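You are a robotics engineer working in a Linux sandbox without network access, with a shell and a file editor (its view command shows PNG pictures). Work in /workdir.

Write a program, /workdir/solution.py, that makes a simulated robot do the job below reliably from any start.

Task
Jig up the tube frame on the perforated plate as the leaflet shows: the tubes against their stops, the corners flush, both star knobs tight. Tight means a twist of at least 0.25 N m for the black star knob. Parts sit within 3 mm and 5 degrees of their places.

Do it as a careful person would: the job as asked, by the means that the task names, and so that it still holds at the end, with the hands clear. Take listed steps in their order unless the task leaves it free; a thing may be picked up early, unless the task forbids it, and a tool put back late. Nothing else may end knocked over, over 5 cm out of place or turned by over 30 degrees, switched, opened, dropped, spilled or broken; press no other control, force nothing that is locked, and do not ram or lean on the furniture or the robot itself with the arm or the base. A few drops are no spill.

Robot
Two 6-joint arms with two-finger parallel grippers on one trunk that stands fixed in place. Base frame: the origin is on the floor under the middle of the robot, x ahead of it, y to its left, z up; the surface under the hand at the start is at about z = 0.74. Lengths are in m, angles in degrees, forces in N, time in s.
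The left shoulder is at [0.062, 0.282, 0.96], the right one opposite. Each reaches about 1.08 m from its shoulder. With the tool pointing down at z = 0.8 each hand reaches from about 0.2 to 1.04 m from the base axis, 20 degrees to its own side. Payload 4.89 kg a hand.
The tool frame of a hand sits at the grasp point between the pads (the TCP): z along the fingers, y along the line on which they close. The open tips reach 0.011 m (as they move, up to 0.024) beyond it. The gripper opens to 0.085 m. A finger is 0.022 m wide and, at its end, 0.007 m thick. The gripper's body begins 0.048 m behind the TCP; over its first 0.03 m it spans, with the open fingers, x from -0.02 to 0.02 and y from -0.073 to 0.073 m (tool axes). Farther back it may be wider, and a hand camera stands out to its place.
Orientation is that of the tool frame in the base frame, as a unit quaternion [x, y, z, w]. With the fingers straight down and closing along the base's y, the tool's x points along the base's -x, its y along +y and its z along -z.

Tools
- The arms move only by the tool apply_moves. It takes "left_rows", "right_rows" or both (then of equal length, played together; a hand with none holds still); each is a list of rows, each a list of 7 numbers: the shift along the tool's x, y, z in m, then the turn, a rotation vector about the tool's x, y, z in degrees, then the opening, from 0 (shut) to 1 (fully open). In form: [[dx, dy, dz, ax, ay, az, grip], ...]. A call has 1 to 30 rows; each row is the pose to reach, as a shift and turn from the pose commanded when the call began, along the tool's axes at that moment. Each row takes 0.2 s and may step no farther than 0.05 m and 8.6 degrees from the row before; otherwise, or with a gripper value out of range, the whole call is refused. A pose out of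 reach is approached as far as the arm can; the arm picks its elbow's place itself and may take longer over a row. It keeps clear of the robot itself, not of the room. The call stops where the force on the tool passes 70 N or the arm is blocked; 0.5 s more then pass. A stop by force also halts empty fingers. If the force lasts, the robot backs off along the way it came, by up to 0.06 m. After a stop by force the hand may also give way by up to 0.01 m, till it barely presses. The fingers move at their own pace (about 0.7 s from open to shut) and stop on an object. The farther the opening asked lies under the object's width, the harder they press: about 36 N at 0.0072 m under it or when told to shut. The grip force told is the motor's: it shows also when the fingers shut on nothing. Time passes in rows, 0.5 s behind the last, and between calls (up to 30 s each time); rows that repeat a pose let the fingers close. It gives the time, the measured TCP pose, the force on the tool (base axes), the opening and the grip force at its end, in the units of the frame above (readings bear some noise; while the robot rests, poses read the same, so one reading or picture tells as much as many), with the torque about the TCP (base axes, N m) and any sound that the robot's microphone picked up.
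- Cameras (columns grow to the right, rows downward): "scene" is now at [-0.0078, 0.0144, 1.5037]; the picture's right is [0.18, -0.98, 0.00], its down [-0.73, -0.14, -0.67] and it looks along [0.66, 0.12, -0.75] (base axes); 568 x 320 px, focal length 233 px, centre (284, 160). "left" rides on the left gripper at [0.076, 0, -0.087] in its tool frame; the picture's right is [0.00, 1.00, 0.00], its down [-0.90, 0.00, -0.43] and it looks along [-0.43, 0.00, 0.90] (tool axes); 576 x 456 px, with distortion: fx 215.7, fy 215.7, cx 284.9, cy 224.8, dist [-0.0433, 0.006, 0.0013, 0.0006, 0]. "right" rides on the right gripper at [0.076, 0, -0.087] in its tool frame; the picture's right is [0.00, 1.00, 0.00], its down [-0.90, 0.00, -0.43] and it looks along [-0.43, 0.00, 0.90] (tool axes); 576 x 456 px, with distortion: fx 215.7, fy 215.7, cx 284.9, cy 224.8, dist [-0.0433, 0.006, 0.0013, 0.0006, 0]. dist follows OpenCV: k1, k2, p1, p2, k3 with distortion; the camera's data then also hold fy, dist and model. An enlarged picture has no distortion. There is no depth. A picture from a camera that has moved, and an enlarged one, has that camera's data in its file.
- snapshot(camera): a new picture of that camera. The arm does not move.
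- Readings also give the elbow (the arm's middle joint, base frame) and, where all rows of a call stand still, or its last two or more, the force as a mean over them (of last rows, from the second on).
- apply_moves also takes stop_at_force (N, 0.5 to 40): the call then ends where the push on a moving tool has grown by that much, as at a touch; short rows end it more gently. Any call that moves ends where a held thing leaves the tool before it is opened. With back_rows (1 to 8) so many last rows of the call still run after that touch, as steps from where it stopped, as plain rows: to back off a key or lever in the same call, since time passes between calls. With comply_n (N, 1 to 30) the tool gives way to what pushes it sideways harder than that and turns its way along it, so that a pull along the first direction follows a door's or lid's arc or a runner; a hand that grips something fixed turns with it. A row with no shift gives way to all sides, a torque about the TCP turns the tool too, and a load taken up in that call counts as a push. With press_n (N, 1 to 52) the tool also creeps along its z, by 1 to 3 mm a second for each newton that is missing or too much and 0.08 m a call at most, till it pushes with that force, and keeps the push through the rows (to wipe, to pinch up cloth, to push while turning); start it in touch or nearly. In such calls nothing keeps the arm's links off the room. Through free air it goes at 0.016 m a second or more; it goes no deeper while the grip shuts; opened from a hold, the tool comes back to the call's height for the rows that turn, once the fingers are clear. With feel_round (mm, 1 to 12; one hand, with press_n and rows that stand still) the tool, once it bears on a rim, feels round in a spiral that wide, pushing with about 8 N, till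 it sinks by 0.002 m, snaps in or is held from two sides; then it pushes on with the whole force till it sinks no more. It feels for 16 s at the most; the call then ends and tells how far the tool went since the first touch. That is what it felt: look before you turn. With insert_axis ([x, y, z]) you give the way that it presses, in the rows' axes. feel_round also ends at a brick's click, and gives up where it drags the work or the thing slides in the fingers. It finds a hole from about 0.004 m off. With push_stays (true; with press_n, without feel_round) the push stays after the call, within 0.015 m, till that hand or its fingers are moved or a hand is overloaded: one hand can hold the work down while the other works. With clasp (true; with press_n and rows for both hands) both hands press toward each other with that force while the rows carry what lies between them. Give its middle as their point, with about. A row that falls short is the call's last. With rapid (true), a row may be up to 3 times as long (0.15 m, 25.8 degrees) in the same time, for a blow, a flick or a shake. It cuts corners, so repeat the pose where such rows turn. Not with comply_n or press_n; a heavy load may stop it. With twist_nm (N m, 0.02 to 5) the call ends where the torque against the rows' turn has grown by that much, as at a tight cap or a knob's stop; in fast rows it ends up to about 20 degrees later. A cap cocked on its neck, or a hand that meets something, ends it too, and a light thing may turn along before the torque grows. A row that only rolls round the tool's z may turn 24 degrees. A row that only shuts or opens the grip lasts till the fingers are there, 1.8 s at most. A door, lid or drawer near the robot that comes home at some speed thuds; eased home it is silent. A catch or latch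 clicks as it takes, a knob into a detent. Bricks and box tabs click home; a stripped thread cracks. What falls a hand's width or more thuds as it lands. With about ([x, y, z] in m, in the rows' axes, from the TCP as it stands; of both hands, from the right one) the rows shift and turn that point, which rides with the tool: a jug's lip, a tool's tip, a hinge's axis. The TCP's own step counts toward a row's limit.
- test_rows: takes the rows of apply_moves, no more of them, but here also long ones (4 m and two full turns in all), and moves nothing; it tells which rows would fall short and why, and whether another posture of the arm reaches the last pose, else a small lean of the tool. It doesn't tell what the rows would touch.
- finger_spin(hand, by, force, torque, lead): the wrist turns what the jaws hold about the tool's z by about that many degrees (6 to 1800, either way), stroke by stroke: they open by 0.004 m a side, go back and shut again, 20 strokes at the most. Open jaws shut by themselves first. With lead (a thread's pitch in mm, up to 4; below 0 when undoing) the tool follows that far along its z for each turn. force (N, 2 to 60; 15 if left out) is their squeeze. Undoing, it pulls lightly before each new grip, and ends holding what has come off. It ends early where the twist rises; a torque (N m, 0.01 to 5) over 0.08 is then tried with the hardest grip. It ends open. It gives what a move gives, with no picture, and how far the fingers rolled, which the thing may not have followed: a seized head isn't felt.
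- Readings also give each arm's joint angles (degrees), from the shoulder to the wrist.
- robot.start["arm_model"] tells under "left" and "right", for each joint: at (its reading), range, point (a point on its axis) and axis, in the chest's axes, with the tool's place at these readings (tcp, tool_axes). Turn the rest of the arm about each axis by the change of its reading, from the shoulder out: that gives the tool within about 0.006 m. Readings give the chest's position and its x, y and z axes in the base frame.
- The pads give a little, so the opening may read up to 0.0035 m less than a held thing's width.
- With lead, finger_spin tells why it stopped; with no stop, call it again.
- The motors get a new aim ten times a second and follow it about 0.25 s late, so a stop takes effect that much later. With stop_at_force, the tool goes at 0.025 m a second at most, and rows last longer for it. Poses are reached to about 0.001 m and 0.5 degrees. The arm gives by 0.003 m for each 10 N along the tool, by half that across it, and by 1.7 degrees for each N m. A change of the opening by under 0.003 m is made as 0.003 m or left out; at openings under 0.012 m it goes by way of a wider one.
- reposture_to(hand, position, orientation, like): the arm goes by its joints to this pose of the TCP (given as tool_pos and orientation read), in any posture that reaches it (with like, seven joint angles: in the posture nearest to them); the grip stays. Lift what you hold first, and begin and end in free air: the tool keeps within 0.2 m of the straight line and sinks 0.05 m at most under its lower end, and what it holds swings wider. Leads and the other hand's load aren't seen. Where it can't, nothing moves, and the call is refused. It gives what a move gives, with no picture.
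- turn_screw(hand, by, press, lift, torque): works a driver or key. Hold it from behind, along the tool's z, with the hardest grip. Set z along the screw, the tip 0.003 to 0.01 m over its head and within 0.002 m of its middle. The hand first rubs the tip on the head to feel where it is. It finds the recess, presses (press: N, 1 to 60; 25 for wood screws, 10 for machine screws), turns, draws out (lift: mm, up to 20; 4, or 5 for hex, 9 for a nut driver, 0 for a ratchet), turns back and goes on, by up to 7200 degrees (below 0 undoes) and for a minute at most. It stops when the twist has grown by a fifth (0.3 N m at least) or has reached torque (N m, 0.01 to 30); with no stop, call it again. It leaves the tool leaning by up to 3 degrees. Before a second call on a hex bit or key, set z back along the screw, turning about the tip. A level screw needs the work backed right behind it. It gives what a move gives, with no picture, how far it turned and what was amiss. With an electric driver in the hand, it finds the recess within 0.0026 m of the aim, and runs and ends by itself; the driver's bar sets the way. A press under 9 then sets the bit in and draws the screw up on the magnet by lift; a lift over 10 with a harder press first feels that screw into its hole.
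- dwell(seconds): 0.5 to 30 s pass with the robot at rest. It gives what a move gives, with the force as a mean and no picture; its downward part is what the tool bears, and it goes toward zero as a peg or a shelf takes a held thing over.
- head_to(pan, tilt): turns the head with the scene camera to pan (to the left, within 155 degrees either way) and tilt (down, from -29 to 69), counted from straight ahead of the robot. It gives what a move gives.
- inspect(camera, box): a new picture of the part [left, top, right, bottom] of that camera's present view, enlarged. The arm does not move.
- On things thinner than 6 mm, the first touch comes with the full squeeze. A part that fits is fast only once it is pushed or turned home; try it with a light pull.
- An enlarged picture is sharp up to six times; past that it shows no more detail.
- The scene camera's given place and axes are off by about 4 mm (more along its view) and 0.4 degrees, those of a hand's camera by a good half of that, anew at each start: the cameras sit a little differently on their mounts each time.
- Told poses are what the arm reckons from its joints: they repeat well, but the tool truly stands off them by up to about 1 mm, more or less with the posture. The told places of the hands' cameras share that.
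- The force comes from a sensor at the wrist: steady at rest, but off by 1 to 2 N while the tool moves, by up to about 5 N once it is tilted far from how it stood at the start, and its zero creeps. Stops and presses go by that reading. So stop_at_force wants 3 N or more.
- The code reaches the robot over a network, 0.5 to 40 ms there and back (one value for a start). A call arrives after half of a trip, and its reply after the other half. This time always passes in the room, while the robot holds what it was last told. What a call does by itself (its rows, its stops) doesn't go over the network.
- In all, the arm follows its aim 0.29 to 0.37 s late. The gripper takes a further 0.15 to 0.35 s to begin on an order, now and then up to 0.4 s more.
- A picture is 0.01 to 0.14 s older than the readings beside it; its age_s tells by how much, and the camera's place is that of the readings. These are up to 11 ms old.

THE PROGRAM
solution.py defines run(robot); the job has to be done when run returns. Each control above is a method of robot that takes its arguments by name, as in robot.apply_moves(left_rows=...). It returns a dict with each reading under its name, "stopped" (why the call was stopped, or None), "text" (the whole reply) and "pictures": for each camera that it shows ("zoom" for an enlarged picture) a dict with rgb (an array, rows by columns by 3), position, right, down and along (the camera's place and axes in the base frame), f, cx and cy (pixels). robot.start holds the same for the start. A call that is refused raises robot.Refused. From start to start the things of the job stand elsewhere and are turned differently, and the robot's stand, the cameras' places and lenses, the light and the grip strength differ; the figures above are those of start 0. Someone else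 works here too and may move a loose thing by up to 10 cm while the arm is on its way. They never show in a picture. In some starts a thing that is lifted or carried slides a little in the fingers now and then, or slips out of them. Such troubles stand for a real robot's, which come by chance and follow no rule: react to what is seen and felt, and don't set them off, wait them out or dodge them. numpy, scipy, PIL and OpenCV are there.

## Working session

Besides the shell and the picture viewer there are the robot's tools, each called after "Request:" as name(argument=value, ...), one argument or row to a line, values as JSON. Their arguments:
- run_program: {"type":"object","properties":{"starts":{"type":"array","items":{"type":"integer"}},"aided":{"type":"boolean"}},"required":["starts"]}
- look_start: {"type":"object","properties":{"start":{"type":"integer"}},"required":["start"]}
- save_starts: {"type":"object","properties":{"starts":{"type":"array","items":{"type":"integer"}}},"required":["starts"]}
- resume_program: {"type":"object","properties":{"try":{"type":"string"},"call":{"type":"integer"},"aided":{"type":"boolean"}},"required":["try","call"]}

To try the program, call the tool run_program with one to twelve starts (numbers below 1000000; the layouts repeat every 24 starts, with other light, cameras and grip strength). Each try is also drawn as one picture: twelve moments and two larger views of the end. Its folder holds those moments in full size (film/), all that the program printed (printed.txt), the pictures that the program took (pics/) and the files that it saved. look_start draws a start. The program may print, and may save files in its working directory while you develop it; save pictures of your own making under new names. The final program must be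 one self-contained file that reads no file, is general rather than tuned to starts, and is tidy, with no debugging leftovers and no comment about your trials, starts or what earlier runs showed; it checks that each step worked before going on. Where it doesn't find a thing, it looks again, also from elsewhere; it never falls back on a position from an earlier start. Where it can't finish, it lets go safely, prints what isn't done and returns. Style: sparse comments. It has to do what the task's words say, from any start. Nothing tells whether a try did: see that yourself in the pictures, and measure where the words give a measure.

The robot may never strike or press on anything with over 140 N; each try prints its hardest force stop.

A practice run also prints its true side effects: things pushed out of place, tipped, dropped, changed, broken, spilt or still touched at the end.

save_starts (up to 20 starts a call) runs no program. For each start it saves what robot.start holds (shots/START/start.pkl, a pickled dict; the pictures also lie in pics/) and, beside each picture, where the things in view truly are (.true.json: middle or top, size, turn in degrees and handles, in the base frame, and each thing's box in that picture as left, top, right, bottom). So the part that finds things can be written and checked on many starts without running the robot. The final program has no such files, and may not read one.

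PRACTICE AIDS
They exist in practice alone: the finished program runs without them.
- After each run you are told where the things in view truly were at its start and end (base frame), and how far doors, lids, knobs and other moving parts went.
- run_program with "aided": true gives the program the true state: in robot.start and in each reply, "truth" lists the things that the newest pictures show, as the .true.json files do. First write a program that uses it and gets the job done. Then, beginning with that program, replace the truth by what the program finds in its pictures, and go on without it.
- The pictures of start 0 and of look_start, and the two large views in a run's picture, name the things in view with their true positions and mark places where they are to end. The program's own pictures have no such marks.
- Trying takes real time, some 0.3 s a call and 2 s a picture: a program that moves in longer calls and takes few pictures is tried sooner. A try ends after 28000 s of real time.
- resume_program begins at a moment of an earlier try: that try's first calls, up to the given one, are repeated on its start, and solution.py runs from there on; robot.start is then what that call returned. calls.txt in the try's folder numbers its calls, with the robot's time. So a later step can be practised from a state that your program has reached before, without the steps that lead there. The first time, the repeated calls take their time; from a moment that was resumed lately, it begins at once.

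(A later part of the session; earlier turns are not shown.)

Request:
run_program(
  starts=[86,89,90,93,144,146,147,151],
  aided=true,
)

```text
start 86: the program ran to its end; ended at 845 s after 492 calls; force stops 1, the hardest at 70 N; side effects: jig knob is still touched; picture: runs/042_start86/film.png
truly, at the start (base frame, m): silver stop middle [0.52, 0.23, 0.766], turned -90.0 degrees; silver stop middle [0.508, 0.105, 0.76], turned -57.0 degrees; silver stop middle [0.522, 0.284, 0.76], turned 90.0 degrees; silver stop middle [0.57, 0.18, 0.766], turned -90.0 degrees; silver stop middle [0.62, 0.23, 0.766], turned -90.0 degrees; silver stop middle [0.62, 0.18, 0.766], turned -90.0 degrees; brass locating pin middle [0.696, 0.361, 0.764], turned -5.0 degrees; brass locating pin middle [0.789, 0.022, 0.764], turned 113.0 degrees; long square tube middle [0.667, -0.258, 0.752], turned -6.0 degrees; short square tube middle [0.606, -0.427, 0.752], turned 144.0 degrees; orange clamp bar middle [0.8, 0.495, 0.746], turned 140.0 degrees; thrust ring middle [0.597, 0.322, 0.744], turned -98.0 degrees; long square tube middle [0.615, -0.333, 0.752], turned -3.0 degrees; short square tube middle [0.763, -0.409, 0.752], turned -166.0 degrees; orange clamp bar middle [0.574, 0.383, 0.746], turned -98.0 degrees; thrust ring middle [0.607, 0.443, 0.744], turned 179.0 degrees
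truly, at the end (base frame, m): silver stop middle [0.745, 0.05, 0.784], turned -112.0 degrees; silver stop middle [0.545, 0.05, 0.784], turned -19.0 degrees; silver stop middle [0.745, -0.15, 0.784], turned 120.0 degrees; silver stop middle [0.545, -0.15, 0.784], turned -104.0 degrees; silver stop middle [0.645, -0.2, 0.784], turned -90.0 degrees; silver stop middle [0.645, 0.1, 0.784], turned -79.0 degrees; brass locating pin middle [0.695, -0.05, 0.788], turned -35.0 degrees; brass locating pin middle [0.595, -0.05, 0.788], turned 83.0 degrees; long square tube middle [0.57, -0.051, 0.794], turned 90.0 degrees; short square tube middle [0.645, -0.175, 0.794], turned -180.0 degrees; orange clamp bar middle [0.645, -0.151, 0.813], turned 90.0 degrees; thrust ring middle [0.646, 0.05, 0.823], turned -120.0 degrees; long square tube middle [0.72, -0.049, 0.794], turned 90.0 degrees; short square tube middle [0.644, 0.075, 0.794], turned 180.0 degrees; orange clamp bar middle [0.645, 0.05, 0.813], turned -90.0 degrees; thrust ring middle [0.645, -0.15, 0.823], turned 148.0 degrees
the ring is no longer there; looking again
STUDY ring g0.66 at [  1 428   4] -> ring t0 m1.13 | true t0 err [1 0 0]
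tighten
  stroke +71.6 T-0.02>-0.13  knob 27.0 (m0.74) hand 57.5
  stroke +12.2 T+0.00>-0.26  knob 15.5 (m0.71) hand 45.9
  stroke +2.3 T-0.06>-0.33  knob 12.9 (m0.71) hand 44.1
tighten
  stroke +74.5 T+0.03>-0.10  knob 6.9 (m0.59) hand 44.0
  stroke +18.3 T+0.01>-0.30  knob 51.0 (m0.70) hand 25.9
  stroke +2.8 T-0.18>-0.32  knob 50.6 (m0.73) hand 23.6
Stopped: the rows must be a list of 1 to 30 entries
Stopped: stopped in row 2 (left hand): the force on the tool passed its limit at 70 N (the readings are from after the stop); the commanded pose is now the measured one
The frame is jigged up and both knobs are tight.

start 89: the program ran to its end; ended at 870 s after 502 calls; force stops 0; side effects: none; picture: runs/042_start89/film.png
truly, at the start (base frame, m): silver stop middle [0.542, 0.403, 0.76], turned -125.0 degrees; silver stop middle [0.57, 0.28, 0.766], turned -90.0 degrees; silver stop middle [0.62, 0.33, 0.766], turned -90.0 degrees; silver stop middle [0.62, 0.28, 0.766], turned -90.0 degrees; silver stop middle [0.67, 0.33, 0.766], turned -90.0 degrees; silver stop middle [0.67, 0.28, 0.766], turned -90.0 degrees; brass locating pin middle [0.944, 0.468, 0.764], turned 125.0 degrees; brass locating pin middle [0.752, 0.479, 0.764], turned 119.0 degrees; long square tube middle [0.726, -0.163, 0.752], turned 12.0 degrees; short square tube middle [0.61, -0.307, 0.752], turned -4.0 degrees; orange clamp bar middle [0.657, 0.402, 0.746], turned -93.0 degrees; thrust ring middle [0.826, 0.533, 0.744], turned -177.0 degrees; long square tube middle [0.657, -0.243, 0.752], turned -2.0 degrees; short square tube middle [0.885, -0.351, 0.752], turned -13.0 degrees; orange clamp bar middle [0.628, 0.53, 0.746], turned 74.0 degrees; thrust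 ring middle [0.752, 0.532, 0.744], turned -164.0 degrees
truly, at the end (base frame, m): silver stop middle [0.795, -0.05, 0.784], turned -46.0 degrees; silver stop middle [0.595, 0.15, 0.784], turned -98.0 degrees; silver stop middle [0.795, 0.15, 0.784], turned -99.0 degrees; silver stop middle [0.595, -0.05, 0.784], turned -91.0 degrees; silver stop middle [0.695, -0.1, 0.784], turned -134.0 degrees; silver stop middle [0.695, 0.2, 0.784], turned -101.0 degrees; brass locating pin middle [0.745, 0.05, 0.788], turned 94.0 degrees; brass locating pin middle [0.645, 0.05, 0.788], turned 81.0 degrees; long square tube middle [0.77, 0.049, 0.794], turned -90.0 degrees; short square tube middle [0.695, 0.175, 0.794], turned 0.0 degrees; orange clamp bar middle [0.696, 0.15, 0.813], turned -90.0 degrees; thrust ring middle [0.695, -0.05, 0.823], turned 138.0 degrees; long square tube middle [0.62, 0.05, 0.794], turned 90.0 degrees; short square tube middle [0.695, -0.075, 0.794], turned 0.0 degrees; orange clamp bar middle [0.695, -0.051, 0.813], turned 90.0 degrees; thrust ring middle [0.695, 0.15, 0.823], turned 159.0 degrees
the stop was missed; looking again
STUDY stop g0.72 at [-137  438   12] -> stop t90 m1.11 | true t90 err [ 0  0 -1]
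tighten
  stroke +69.3 T+0.00>-0.16  knob 0.7 (m0.71) hand 7.8
  stroke +15.1 T-0.01>-0.28  knob 47.4 (m0.75) hand 53.5
  stroke +3.9 T+0.02>-0.36  knob 46.5 (m0.72) hand 50.2
tighten
  stroke +68.5 T-0.02>-0.17  knob 51.1 (m0.67) hand 55.2
  stroke +14.9 T-0.03>-0.24  knob 39.1 (m0.73) hand 41.1
  stroke +2.7 T-0.02>-0.38  knob 37.8 (m0.72) hand 39.5
Stopped: the rows must be a list of 1 to 30 entries
Stopped: stopped in row 2 (left hand): the held thing left the tool; the commanded pose is now the measured one
The frame is jigged up and both knobs are tight.

start 90: the program ran to its end; ended at 874 s after 496 calls; force stops 1, the hardest at 70 N; side effects: jig knob is still touched; picture: runs/042_start90/film.png
truly, at the start (base frame, m): silver stop middle [0.511, 0.397, 0.752], turned -90.0 degrees; silver stop middle [0.56, 0.34, 0.76], turned 96.0 degrees; silver stop middle [0.62, 0.43, 0.766], turned -90.0 degrees; silver stop middle [0.62, 0.38, 0.766], turned -90.0 degrees; silver stop middle [0.67, 0.43, 0.766], turned -90.0 degrees; silver stop middle [0.67, 0.38, 0.766], turned -90.0 degrees; brass locating pin middle [0.587, 0.666, 0.764], turned 130.0 degrees; brass locating pin middle [0.862, 0.406, 0.764], turned -121.0 degrees; long square tube middle [0.715, -0.044, 0.752], turned 8.0 degrees; short square tube middle [0.674, -0.264, 0.752], turned 174.0 degrees; orange clamp bar middle [0.607, 0.501, 0.746], turned -96.0 degrees; thrust ring middle [0.999, 0.357, 0.744], turned 109.0 degrees; long square tube middle [0.689, -0.156, 0.752], turned 8.0 degrees; short square tube middle [0.86, -0.167, 0.752], turned 86.0 degrees; orange clamp bar middle [0.604, 0.587, 0.746], turned -98.0 degrees; thrust ring middle [0.839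, 0.616, 0.744], turned -68.0 degrees
truly, at the end (base frame, m): silver stop middle [0.795, 0.05, 0.784], turned 19.0 degrees; silver stop middle [0.595, 0.25, 0.784], turned -2.0 degrees; silver stop middle [0.795, 0.25, 0.784], turned -99.0 degrees; silver stop middle [0.595, 0.05, 0.784], turned -146.0 degrees; silver stop middle [0.695, 0.0, 0.784], turned -146.0 degrees; silver stop middle [0.695, 0.3, 0.784], turned -157.0 degrees; brass locating pin middle [0.745, 0.15, 0.788], turned 77.0 degrees; brass locating pin middle [0.645, 0.15, 0.788], turned -144.0 degrees; long square tube middle [0.62, 0.149, 0.794], turned -90.0 degrees; short square tube middle [0.694, 0.275, 0.794], turned 179.0 degrees; orange clamp bar middle [0.695, 0.249, 0.813], turned -90.0 degrees; thrust ring middle [0.696, 0.05, 0.823], turned 109.0 degrees; long square tube middle [0.77, 0.149, 0.794], turned -90.0 degrees; short square tube middle [0.694, 0.024, 0.794], turned 0.0 degrees; orange clamp bar middle [0.695, 0.049, 0.813], turned -90.0 degrees; thrust ring middle [0.695, 0.25, 0.823], turned -98.0 degrees
tighten
  stroke +66.8 T-0.04>-0.14  knob 13.2 (m0.75) hand 18.6
  stroke +21.2 T-0.03>-0.28  knob 57.3 (m0.73) hand 58.2
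  stroke +3.0 T-0.05>-0.37  knob 53.5 (m0.78) hand 56.2
tighten
  stroke +69.7 T-0.03>-0.16  knob 59.4 (m0.67) hand 0.8
  stroke +16.9 T-0.04>-0.31  knob 42.2 (m0.74) hand 44.3
  stroke +5.3 T-0.11>-0.36  knob 39.3 (m0.68) hand 39.4
Stopped: the rows must be a list of 1 to 30 entries
Stopped: stopped in row 2 (left hand): the force on the tool passed its limit at 70 N (the readings are from after the stop); the commanded pose is now the measured one
The frame is jigged up and both knobs are tight.

start 93: the program ran to its end; ended at 879 s after 521 calls; force stops 0; side effects: none; picture: runs/042_start93/film.png
truly, at the start (base frame, m): silver stop middle [0.52, 0.23, 0.766], turned -90.0 degrees; silver stop middle [0.52, 0.18, 0.766], turned -90.0 degrees; silver stop middle [0.57, 0.23, 0.766], turned -90.0 degrees; silver stop middle [0.57, 0.18, 0.766], turned -90.0 degrees; silver stop middle [0.707, 0.324, 0.76], turned 118.0 degrees; silver stop middle [0.62, 0.18, 0.766], turned -90.0 degrees; brass locating pin middle [0.463, 0.058, 0.764], turned 52.0 degrees; brass locating pin middle [0.923, 0.254, 0.764], turned 120.0 degrees; long square tube middle [0.651, -0.272, 0.752], turned 6.0 degrees; short square tube middle [0.573, -0.448, 0.752], turned -23.0 degrees; orange clamp bar middle [0.551, 0.3, 0.746], turned -87.0 degrees; thrust ring middle [0.734, 0.399, 0.744], turned 57.0 degrees; long square tube middle [0.67, -0.342, 0.752], turned 0.0 degrees; short square tube middle [0.837, -0.403, 0.752], turned -164.0 degrees; orange clamp bar middle [0.555, 0.455, 0.746], turned -46.0 degrees; thrust ring middle [0.785, 0.187, 0.744], turned 110.0 degrees
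truly, at the end (base frame, m): silver stop middle [0.745, -0.15, 0.784], turned -102.0 degrees; silver stop middle [0.545, 0.05, 0.784], turned -99.0 degrees; silver stop middle [0.645, -0.2, 0.784], turned -99.0 degrees; silver stop middle [0.545, -0.15, 0.784], turned -101.0 degrees; silver stop middle [0.745, 0.05, 0.784], turned 101.0 degrees; silver stop middle [0.645, 0.1, 0.784], turned -79.0 degrees; brass locating pin middle [0.595, -0.05, 0.788], turned 52.0 degrees; brass locating pin middle [0.695, -0.05, 0.788], turned 90.0 degrees; long square tube middle [0.72, -0.05, 0.794], turned 90.0 degrees; short square tube middle [0.645, 0.075, 0.794], turned 0.0 degrees; orange clamp bar middle [0.645, 0.05, 0.813], turned -90.0 degrees; thrust ring middle [0.645, -0.15, 0.823], turned 13.0 degrees; long square tube middle [0.57, -0.05, 0.794], turned 90.0 degrees; short square tube middle [0.645, -0.175, 0.794], turned 180.0 degrees; orange clamp bar middle [0.644, -0.15, 0.813], turned -90.0 degrees; thrust ring middle [0.645, 0.05, 0.823], turned 96.0 degrees
something is in the way of the short tube; looking again
STUDY short tube g0.77 at [ 152 -398   12] -> short tube t0 m1.49 | true t0 err [0 0 0]
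tighten
  stroke +72.3 T+0.02>-0.17  knob 52.5 (m0.79) hand 56.0
  stroke +18.1 T+0.04>-0.34  knob 40.0 (m0.65) hand 38.3
  stroke +1.4 T-0.15>-0.41  knob 39.1 (m0.65) hand 37.4
tighten
  stroke +67.9 T+0.03>-0.17  knob 29.0 (m0.72) hand 48.2
  stroke +14.9 T+0.02>-0.31  knob 12.9 (m0.70) hand 33.9
  stroke +5.2 T+0.11>-0.40  knob 8.5 (m0.73) hand 29.5
Stopped: the rows must be a list of 1 to 30 entries
Stopped: stopped in row 2 (left hand): the held thing left the tool; the commanded pose is now the measured one
The frame is jigged up and both knobs are tight.

start 144: the program ran to its end; ended at 799 s after 452 calls; force stops 0; side effects: jig knob is still touched; picture: runs/042_start144/film.png
truly, at the start (base frame, m): silver stop middle [0.57, 0.38, 0.766], turned -90.0 degrees; silver stop middle [0.529, 0.18, 0.76], turned -149.0 degrees; silver stop middle [0.62, 0.38, 0.766], turned -90.0 degrees; silver stop middle [0.62, 0.33, 0.766], turned -90.0 degrees; silver stop middle [0.67, 0.38, 0.766], turned -90.0 degrees; silver stop middle [0.67, 0.33, 0.766], turned -90.0 degrees; brass locating pin middle [0.85, 0.524, 0.764], turned 12.0 degrees; brass locating pin middle [0.514, 0.358, 0.764], turned 111.0 degrees; long square tube middle [0.673, -0.115, 0.752], turned -11.0 degrees; short square tube middle [0.628, -0.279, 0.752], turned -1.0 degrees; orange clamp bar middle [0.592, 0.493, 0.746], turned 140.0 degrees; thrust ring middle [0.534, 0.612, 0.744], turned -15.0 degrees; long square tube middle [0.66, -0.196, 0.752], turned 0.0 degrees; short square tube middle [0.781, -0.283, 0.752], turned 10.0 degrees; orange clamp bar middle [0.719, 0.529, 0.746], turned -8.0 degrees; thrust ring middle [0.779, 0.406, 0.744],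 turned 159.0 degrees
truly, at the end (base frame, m): silver stop middle [0.795, 0.0, 0.784], turned -123.0 degrees; silver stop middle [0.595, 0.2, 0.784], turned -156.0 degrees; silver stop middle [0.795, 0.2, 0.784], turned -104.0 degrees; silver stop middle [0.595, 0.0, 0.784], turned -148.0 degrees; silver stop middle [0.695, -0.05, 0.784], turned -145.0 degrees; silver stop middle [0.695, 0.25, 0.784], turned -157.0 degrees; brass locating pin middle [0.745, 0.1, 0.788], turned -16.0 degrees; brass locating pin middle [0.645, 0.1, 0.788], turned 88.0 degrees; long square tube middle [0.77, 0.1, 0.794], turned -90.0 degrees; short square tube middle [0.696, 0.225, 0.794], turned 0.0 degrees; orange clamp bar middle [0.695, 0.2, 0.813], turned 90.0 degrees; thrust ring middle [0.695, 0.0, 0.823], turned -67.0 degrees; long square tube middle [0.62, 0.1, 0.794], turned -90.0 degrees; short square tube middle [0.695, -0.026, 0.794], turned 1.0 degrees; orange clamp bar middle [0.695, 0.0, 0.813], turned -90.0 degrees; thrust ring middle [0.695, 0.2, 0.823], turned 143.0 degrees
tighten
  stroke +72.0 T+0.04>-0.15  knob 10.5 (m0.77) hand 9.8
  stroke +15.4 T+0.02>-0.32  knob 57.1 (m0.72) hand 55.1
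  stroke +4.9 T+0.13>-0.43  knob 51.8 (m0.73) hand 51.2
tighten
  stroke +68.9 T-0.01>-0.16  knob 7.4 (m0.66) hand 58.2
  stroke +13.6 T-0.04>-0.29  knob 52.4 (m0.70) hand 45.1
  stroke +3.7 T-0.12>-0.38  knob 49.5 (m0.70) hand 42.6
Stopped: the rows must be a list of 1 to 30 entries
Stopped: the hand fell short
The frame is jigged up and both knobs are tight.

start 146: the program ran to its end; ended at 804 s after 455 calls; force stops 0; side effects: none; picture: runs/042_start146/film.png
truly, at the start (base frame, m): silver stop middle [0.57, 0.28, 0.766], turned -90.0 degrees; silver stop middle [0.529, 0.202, 0.76], turned 138.0 degrees; silver stop middle [0.62, 0.28, 0.766], turned -90.0 degrees; silver stop middle [0.62, 0.23, 0.766], turned -90.0 degrees; silver stop middle [0.67, 0.28, 0.766], turned -90.0 degrees; silver stop middle [0.67, 0.23, 0.766], turned -90.0 degrees; brass locating pin middle [0.851, -0.034, 0.764], turned -113.0 degrees; brass locating pin middle [0.754, 0.517, 0.764], turned 73.0 degrees; long square tube middle [0.688, -0.203, 0.752], turned 8.0 degrees; short square tube middle [0.616, -0.36, 0.752], turned -138.0 degrees; orange clamp bar middle [0.595, 0.337, 0.746], turned 99.0 degrees; thrust ring middle [0.573, 0.487, 0.744], turned -124.0 degrees; long square tube middle [0.708, -0.277, 0.752], turned 1.0 degrees; short square tube middle [0.896, -0.351, 0.752], turned -26.0 degrees; orange clamp bar middle [0.621, 0.409, 0.746], turned -89.0 degrees; thrust ring middle [0.746, 0.405, 0.744], turned -148.0 degrees
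truly, at the end (base frame, m): silver stop middle [0.795, -0.1, 0.784], turned -105.0 degrees; silver stop middle [0.595, 0.1, 0.784], turned 130.0 degrees; silver stop middle [0.795, 0.1, 0.784], turned -98.0 degrees; silver stop middle [0.595, -0.1, 0.784], turned -104.0 degrees; silver stop middle [0.695, -0.15, 0.784], turned -135.0 degrees; silver stop middle [0.695, 0.15, 0.784], turned -104.0 degrees; brass locating pin middle [0.645, 0.0, 0.788], turned -104.0 degrees; brass locating pin middle [0.745, 0.0, 0.788], turned 35.0 degrees; long square tube middle [0.62, 0.001, 0.794], turned 90.0 degrees; short square tube middle [0.695, 0.125, 0.794], turned -180.0 degrees; orange clamp bar middle [0.696, -0.1, 0.813], turned 90.0 degrees; thrust ring middle [0.695, -0.1, 0.823], turned -170.0 degrees; long square tube middle [0.77, 0.0, 0.794], turned 90.0 degrees; short square tube middle [0.694, -0.125, 0.794], turned 0.0 degrees; orange clamp bar middle [0.695, 0.101, 0.813], turned -90.0 degrees; thrust ring middle [0.695, 0.1, 0.823], turned -168.0 degrees
tighten
  stroke +68.6 T-0.03>-0.19  knob 54.0 (m0.74) hand 5.1
  stroke +23.5 T-0.02>-0.22  knob 40.4 (m0.62) hand 42.3
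  stroke +2.9 T+0.02>-0.37  knob 39.2 (m0.72) hand 40.5
tighten
  stroke +71.5 T-0.02>-0.20  knob 12.5 (m0.66) hand 49.8
  stroke +17.1 T-0.03>-0.24  knob 1.0 (m0.70) hand 33.1
  stroke +6.8 T+0.03>-0.41  knob 56.0 (m0.68) hand 26.9
Stopped: the rows must be a list of 1 to 30 entries
Stopped: stopped in row 2 (left hand): the held thing left the tool; the commanded pose is now the measured one
The frame is jigged up and both knobs are tight.

start 147: the program ran to its end; ended at 1080 s after 613 calls; force stops 0; side effects: none; picture: runs/042_start147/film.png
truly, at the start (base frame, m): silver stop middle [0.741, 0.328, 0.76], turned -97.0 degrees; silver stop middle [0.62, 0.18, 0.766], turned -90.0 degrees; silver stop middle [0.67, 0.23, 0.766], turned -90.0 degrees; silver stop middle [0.67, 0.18, 0.766], turned -90.0 degrees; silver stop middle [0.812, 0.252, 0.76], turned -128.0 degrees; silver stop middle [0.72, 0.18, 0.766], turned -90.0 degrees; brass locating pin middle [0.578, 0.105, 0.764], turned -47.0 degrees; brass locating pin middle [0.605, -0.098, 0.764], turned 16.0 degrees; long square tube middle [0.711, -0.256, 0.752], turned 10.0 degrees; short square tube middle [0.692, -0.457, 0.752], turned -23.0 degrees; orange clamp bar middle [0.841, 0.513, 0.746], turned -99.0 degrees; thrust ring middle [0.897, 0.215, 0.744], turned -72.0 degrees; long square tube middle [0.695, -0.365, 0.752], turned 12.0 degrees; short square tube middle [0.876, -0.449, 0.752], turned 3.0 degrees; orange clamp bar middle [0.713, 0.416, 0.746], turned 105.0 degrees; thrust ring middle [0.629, 0.299, 0.744], turned 142.0 degrees
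truly, at the end (base frame, m): silver stop middle [0.845, -0.15, 0.784], turned 169.0 degrees; silver stop middle [0.645, 0.05, 0.784], turned -98.0 degrees; silver stop middle [0.745, -0.2, 0.784], turned -87.0 degrees; silver stop middle [0.645, -0.15, 0.784], turned -112.0 degrees; silver stop middle [0.845, 0.05, 0.784], turned -146.0 degrees; silver stop middle [0.745, 0.1, 0.784], turned -125.0 degrees; brass locating pin middle [0.795, -0.05, 0.788], turned -47.0 degrees; brass locating pin middle [0.695, -0.05, 0.788], turned -14.0 degrees; long square tube middle [0.67, -0.049, 0.794], turned 90.0 degrees; short square tube middle [0.744, 0.075, 0.794], turned 0.0 degrees; orange clamp bar middle [0.745, -0.151, 0.813], turned -90.0 degrees; thrust ring middle [0.745, 0.05, 0.823], turned -87.0 degrees; long square tube middle [0.821, -0.049, 0.794], turned 90.0 degrees; short square tube middle [0.745, -0.175, 0.794], turned 0.0 degrees; orange clamp bar middle [0.745, 0.05, 0.813], turned 90.0 degrees; thrust ring middle [0.745, -0.151, 0.823], turned 104.0 degrees
stopped in row 4 (left hand): the held thing left the tool; the commanded pose is now the measured one; looking again
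STUDY stop g0.76 at [ 31 349  12] -> stop t90 m1.13 | true t90 err [ 0  0 -1]
stopped in row 4 (right hand): the held thing left the tool; the commanded pose is now the measured one; looking again
STUDY cross plate g0.75 at [ -49 -447    5] -> cross plate t0 m1.82
something is in the way of the bar; looking again
STUDY bar g0.79 at [-87 495   6] -> bar t0 m1.75 | true t0 err [0 0 0]
tighten
  stroke +72.3 T+0.03>-0.22  knob 1.9 (m0.76) hand 0.3
  stroke +8.0 T+0.00>-0.25  knob 53.3 (m0.73) hand 52.9
  stroke +6.7 T-0.03>-0.36  knob 48.5 (m0.67) hand 47.1
tighten
  stroke +68.1 T+0.00>-0.15  knob 7.7 (m0.72) hand 33.6
  stroke +17.1 T+0.03>-0.27  knob 48.9 (m0.69) hand 17.2
  stroke +3.5 T+0.10>-0.36  knob 42.3 (m0.69) hand 14.9
Stopped: the rows must be a list of 1 to 30 entries
Stopped: stopped in row 2 (right hand): the held thing left the tool; the commanded pose is now the measured one
The frame is jigged up and both knobs are tight.

start 151: the program ran to its end; ended at 793 s after 455 calls; force stops 0; side effects: jig knob is still touched; picture: runs/042_start151/film.png
truly, at the start (base frame, m): silver stop middle [0.473, 0.228, 0.76], turned -94.0 degrees; silver stop middle [0.475, 0.049, 0.76], turned 8.0 degrees; silver stop middle [0.57, 0.28, 0.766], turned -90.0 degrees; silver stop middle [0.57, 0.23, 0.766], turned -90.0 degrees; silver stop middle [0.62, 0.28, 0.766], turned -90.0 degrees; silver stop middle [0.62, 0.23, 0.766], turned -90.0 degrees; brass locating pin middle [0.5, 0.174, 0.764], turned 160.0 degrees; brass locating pin middle [0.488, -0.082, 0.764], turned 83.0 degrees; long square tube middle [0.677, -0.205, 0.752], turned 10.0 degrees; short square tube middle [0.524, -0.443, 0.752], turned 57.0 degrees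; orange clamp bar middle [0.557, 0.387, 0.746], turned -91.0 degrees; thrust ring middle [0.848, 0.498, 0.744], turned -107.0 degrees; long square tube middle [0.623, -0.29, 0.752], turned -8.0 degrees; short square tube middle [0.902, -0.294, 0.752], turned -115.0 degrees; orange clamp bar middle [0.576, 0.527, 0.746], turned 17.0 degrees; thrust ring middle [0.868, 0.31, 0.744], turned 17.0 degrees
truly, at the end (base frame, m): silver stop middle [0.645, -0.15, 0.784], turned -61.0 degrees; silver stop middle [0.545, 0.1, 0.784], turned 8.0 degrees; silver stop middle [0.745, -0.1, 0.784], turned -112.0 degrees; silver stop middle [0.545, -0.1, 0.784], turned -112.0 degrees; silver stop middle [0.745, 0.1, 0.784], turned -98.0 degrees; silver stop middle [0.645, 0.15, 0.784], turned -82.0 degrees; brass locating pin middle [0.695, 0.0, 0.788], turned 160.0 degrees; brass locating pin middle [0.595, 0.0, 0.788], turned 91.0 degrees; long square tube middle [0.57, 0.0, 0.794], turned 90.0 degrees; short square tube middle [0.646, -0.125, 0.794], turned 0.0 degrees; orange clamp bar middle [0.645, 0.1, 0.813], turned -90.0 degrees; thrust ring middle [0.645, -0.1, 0.823], turned -152.0 degrees; long square tube middle [0.72, 0.0, 0.794], turned 90.0 degrees; short square tube middle [0.645, 0.125, 0.794], turned 179.0 degrees; orange clamp bar middle [0.645, -0.101, 0.813], turned -90.0 degrees; thrust ring middle [0.645, 0.099, 0.823], turned 2.0 degrees
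tighten
  stroke +72.1 T-0.01>-0.24  knob 8.0 (m0.68) hand 0.5
  stroke +8.4 T-0.10>-0.22  knob 58.3 (m0.64) hand 52.7
  stroke +12.5 T+0.12>-0.30  knob 47.2 (m0.70) hand 40.8
tighten
  stroke +71.2 T-0.05>-0.21  knob 22.2 (m0.64) hand 48.5
  stroke +10.0 T-0.10>-0.33  knob 13.3 (m0.68) hand 39.1
  stroke +11.2 T+0.07>-0.49  knob 3.0 (m0.67) hand 28.8
Stopped: the rows must be a list of 1 to 30 entries
Stopped: the hand fell short
The frame is jigged up and both knobs are tight.
```

```bash
cd /workdir && ls && grep -n "def stand_clear" -A 14 src/p6_job.py && grep -n "def empty_hand" -A 30 src/p6_job.py && grep -n "def park" -A 25 src/p6_job.py && cat ed.py build.sh
```

```text
build.sh
crops.py
dd.py
dev.py
ds.py
ed.py
ends.py
inj.sh
kn.py
lg.py
lib.py
lib0.py
mont.py
phys.py
pics
plot.py
runs
rv.py
shots
slips.py
solution.py
src
src_021
src_023
src_024
src_026
src_027
src_031
src_034
src_036
src_039
start0
t1.py
t2.py
t3.py
t4.py
t5.py
t6.py
t7.py
t8.py
t_14.py
t_60.py
t_a.py
t_carry.py
t_chk.py
t_conf.py
t_dbg.py
t_drop.py
t_edge.py
t_find.py
t_held.py
t_held2.py
t_k.py
t_k2.py
t_k3.py
t_mc.py
t_place.py
t_plan.py
t_r.py
t_r2.py
t_r3.py
t_st.py
t_sus.py
t_syn.py
t_tr.py
t_x.py
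v
x_debug.py
x_drop.py
x_far.py
x_inject.py
x_knob.py
x_pluck.py
x_probe.py
x_survey.py
x_t.py
513:    def stand_clear(self):
514-        self.empty_hand()
515-        self.park()
516-
517-
518-def run(robot):
519-    job = Job(robot)
520-    for stage in (job.work, job.stand_clear):
521-        try:
522-            stage()
523-        except (Unfinished, Surprise, robot.Refused) as trouble:
524-            print(f"Stopped: {trouble}")
525-    left = [f"{kind} at {name}" for (kind, name, _), goal in zip_longest(steps(), job.goals)
526-            if not (goal and job.done(goal))]
527-    print("Not done: " + ", ".join(left) if left else "The frame is jigged up and both knobs are tight.")
408:    def empty_hand(self):
409-        """Put down whatever the hand still holds, on a roomy spot or else right below."""
410-        if self.load is None:
411-            return
412-        arm = self.arm
413-        arm.play(np.zeros((4, 6)))
414-        if self.holding():
415-            part = Part(self.load.kind, arm.tool @ self.load.pose)
416-            planner = Planner(self.bench, [arm], part)
417-            for rest in planner.rests(part, attitudes(part.kind, part.tilt), 40):
418-                _, aim = planner.aim(arm, self.grasp, rest)
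419-                if aim is not None:
420-                    with suppress(Surprise):
421-                        return self.set_down(aim, rest)
422-                    break
423-        if self.holding():
424-            self.feel(at_height(arm.aim, TABLE), 5)
425-        self.release()
426-
427-    def step_toward(self, goal):
428-        """Do one thing toward getting a part to its goal."""
429-        plan = next_action(self.bench, self.arms, goal)
430-        if plan is None:
431-            raise Surprise(f"no {goal.kind} is within reach")
432-        self.use(plan.arm)
433-        try:
434-            if isinstance(plan, Slide):
435-                self.bench.misses.append(plan.pick)
436-                return self.draw(plan) if plan.opening else self.drag(plan)
437-            taken = self.take(plan)
438-        except Surprise:
139:    def park(self):
140-        self.travel(aim_at([0.42, self.arm.sign * 0.62, LOOKOUT]), opening=FULL_OPENING)
141-
142-    def use(self, arm):
143-        if arm is not self.arm:
144-            self.park()
145-            self.arms.reverse()
146-
147-    def use_for(self, part):
148-        """Work with the arm that gets best over the part, the present one if it will do. Gives its aim there."""
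149-        point = part.middle + UP * (hover(part) + 0.02)
150-        aims = {arm: arm.nearest(aim_at(point, arm.easy_yaw(point))) for arm in self.arms}
151-        self.use(min(aims, key=lambda arm: apart(aims[arm], point)))
152-        return aims[self.arm]
153-
154-    def look_from(self, point, yaw=0, lean=0, at=None):
155-        """A picture, wide or of these points, with the hand at the point or as near to there as it gets."""
156-        arm = self.arm
157-        aim = aim_at([max(point[0], 0.38), arm.sign * max(arm.sign * point[1], -0.25), point[2]], yaw, lean)
158-        self.travel(arm.nearest(aim), opening=FULL_OPENING)
159-        return self.bench.discount_plate(arm.look(box=WIDE) if at is None else arm.look(at))
160-
161-    # -------- looking
162-
163-    def find_bench(self):
164-        pictures = self.robot.start["pictures"]
def sub(f,*pairs):
    import glob
    p=glob.glob(f'/workdir/src/p{f}_*.py')[0]; s=open(p).read()
    for a,b in zip(pairs[::2],pairs[1::2]):
        assert s.count(a)==1,(s.count(a),a)
        s=s.replace(a,b)
    open(p,'w').write(s)
#!/bin/sh
cd /workdir; cat src/p[0-9]_*.py > lib.py; cat lib.py $1 > solution.py
```

```bash
cd /workdir && cat src/p4_arm.py
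```

```text
# ---------------------------------------------------------------- arms
# An aim is [x, y, z, yaw, lean]: the fingers always close along a level line, and lean
# tips them about that line, away from the hand's camera.

WRIST = np.array([0, 0, -0.24])


def aim_at(point, yaw=0.0, lean=0.0):
    return np.array([*point, yaw, lean], float)


def tool_pose(aim):
    return Pose(aim[:3], rot_z(aim[3]) @ rot_y(-aim[4]) @ DOWN)


def aim_of(tool, near_yaw):
    yaw = near_yaw + wrap(heading(tool.R[:, 1]) - 90 - near_yaw)
    ahead = rot_z(-yaw) @ tool.R[:, 2]
    return aim_at(tool.p, yaw, np.degrees(np.arctan2(ahead[0], -ahead[2])))


def shifted(aim, shift):
    return aim + np.r_[shift, 0, 0]


def raised(aim, by):
    return shifted(aim, UP * by)


def backed(aim):
    return shifted(aim, -0.06 * tool_pose(aim).R[:, 2])


def at_height(aim, z):
    return raised(aim, z - aim[2])


class Arm:
    def __init__(self, robot, side):
        self.robot, self.side = robot, side
        self.sign = 1 if side == "left" else -1
        start = robot.start
        model = start["arm_model"][side]
        used = [i for i, (low, high) in enumerate(model["range"]) if high > low]
        chest = Pose(start["chest position"], np.array(start["chest axes"]).T)
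        self.used = used
        self.home = np.array(model["at"])[used]
        self.limits = np.array(model["range"])[used]
        self.points = chest.to_world(np.array(model["point"])[used])
        self.axes = unit(np.array(model["axis"])[used] @ chest.R.T)
        self.home_tool = chest @ Pose(model["tcp"], np.array(model["tool_axes"]).T)
        self.read(start)
        self.grip = min(self.opening / FULL_OPENING, 1.0)
        self.mount = None
        self.lens = View(start["pictures"][side])
        self.camera_on_tool = self.tool.inverse() @ self.lens.told

    def read(self, reply):
        orientation = Rotation.from_quat(reply[self.side + "_orientation"])
        self.tool = Pose(reply[self.side + "_tool_pos"], orientation.as_matrix())
        self.torque = np.array(reply[self.side + "_wrist_torque"])
        self.opening = reply[self.side + "_gripper_width"]
        self.joints = np.array(reply[self.side + "_joint angles"])[self.used]
        self.aim = aim_of(self.tool, self.sign * (self.joints[5] - self.joints[0]))
        return reply

    def easy_yaw(self, point):
        """The yaw at which the last joint is in the middle of its range."""
        return heading(point - self.points[0]) + self.sign * 10

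    def near(self, aim):
        """A quick test: the wrist is near enough to the shoulder, and clear of the trunk and the other arm."""
        wrist = tool_pose(aim).to_world(WRIST)
        return wrist[0] > 0.36 and self.sign * wrist[1] > -0.26 and apart(wrist, self.points[0]) < 0.94

    def solve(self, aim):
        """Joint angles for the aim in the arm's working posture, or None beyond its reach."""
        goal = tool_pose(aim)
        swing = -self.sign * self.easy_yaw(goal.to_world(WRIST))
        joints = np.array([swing, 25, 85, 110, 90, swing + self.sign * aim[3]], float)
        for _ in range(25):
            links, columns = Pose([0, 0, 0]), []
            for point, axis, R in zip(self.points, self.axes, turn(self.axes * (joints - self.home)[:, None])):
                columns.append((links.to_world(point), links.R @ axis))
                links = links @ Pose(point - R @ point, R)
            tool = links @ self.home_tool
            error = np.r_[goal.p - tool.p, 0.3 * np.radians(turn_of(goal.R @ tool.R.T))]
            if np.linalg.norm(error) < 0.5 * MM:
                within = (joints > self.limits[:, 0] + 8).all() and (joints < self.limits[:, 1] - 8).all()
                return joints if within and joints[2] > 18 else None
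            points, axes = (np.array(c) for c in zip(*columns))
            J = np.hstack([np.cross(axes, tool.p - points), 0.3 * axes]).T
            step = np.degrees(np.linalg.solve(J.T @ J + 1e-5 * np.eye(6), J.T @ error))
            joints += step * min(1, 25 / abs(step).max())
        return None

    def reaches(self, *aims):
        return all(self.near(aim) and self.solve(aim) is not None for aim in aims)

    def nearest(self, aim):
        """The aim, drawn in and leaning out by as much as it takes to reach it."""
        aim = aim.copy()
        for _ in range(20):
            if not self.reaches(aim):
                aim[:2] -= 0.012 * unit(aim[:2] - self.points[0][:2])
                aim[4] += 1.5
        return aim

    def play(self, rows, **options):
        rows = [[float(v) for v in row] + [float(self.grip)] for row in rows]
        return self.read(self.robot.apply_moves(**{self.side + "_rows": rows}, **options))

    def press_down(self, rows, **options):
        self.play(rows, press_n=10, insert_axis=[float(v) for v in self.tool.R.T @ -UP], **options)

    def row_to(self, aim):
        step = self.tool.inverse() @ tool_pose(aim)
        return np.r_[step.p, turn_of(step.R)]

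    def move(self, *aims, step=0.045, settle=1, **options):
        """Go through the aims on straight lines. Gives the reason if the move was stopped."""
        path, here = [], self.aim
        for aim in aims:
            change = aim - here
            count = max(np.linalg.norm(change[:3]) / step, np.hypot(*change[3:]) / 8)
            if count > 0.02 or aim is aims[-1]:
                shares = np.linspace(0, 1, int(np.ceil(count + 1e-6)) + 1)[1:]
                if count > 0.4 and not options:
                    shares = np.insert(shares, -1, 1 - 0.2 / len(shares))
                path += [here + share * change for share in shares]
            here = aim
        path += [here] * settle
        while path:
            part, path = path[:30], path[30:]
            while abs(part[-1][3] - self.aim[3]) > 170 or abs(np.array(part)[:, 3] - self.aim[3]).max() > 170:
                path.insert(0, part.pop())
            stopped = self.play([self.row_to(aim) for aim in part], **options)["stopped"]
            short = np.linalg.norm(self.tool.p - part[-1][:3])
            if not stopped and 6 * MM < short < 15 * MM:
                stopped = self.play([self.row_to(part[-1])] * 2, **options)["stopped"]
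            if stopped or np.linalg.norm(self.tool.p - part[-1][:3]) > 6 * MM:
                return stopped or "the hand fell short"
        return None

    def roll(self, angle, sink=0.0, step=22, **options):
        count = max(int(np.ceil(abs(angle) / step)), 1)
        return self.play([[0, 0, sink * k / count, 0, 0, angle * k / count] for k in range(1, count + 1)], **options)

    def set_opening(self, opening):
        self.grip = min(opening / FULL_OPENING, 1.0)

    def fingers_to(self, opening):
        self.set_opening(opening)
        self.play([np.zeros(6)])

    def look(self, points=None, box=None):
        """An enlarged picture of the box, or of what lies round the points."""
        if box is None:
            uv = self.lens.project(np.asarray(points), self.tool @ self.camera_on_tool)
            size = np.array(self.lens.rgb.shape[1::-1])
            low, high = np.clip(uv.min(0), 0, size), np.clip(uv.max(0), 0, size)
            half = np.clip(((high - low) / size).max(), 1 / 6, 1) * size / 2
            middle = np.clip((low + high) / 2, half, size - half)
            box = [*(middle - half), *(middle + half)]
        reply = self.robot.inspect(camera=self.side, box=[int(round(v)) for v in box])
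        return View(reply["pictures"]["zoom"], self.mount, self.tool, self.opening, self.lens.wood)
```

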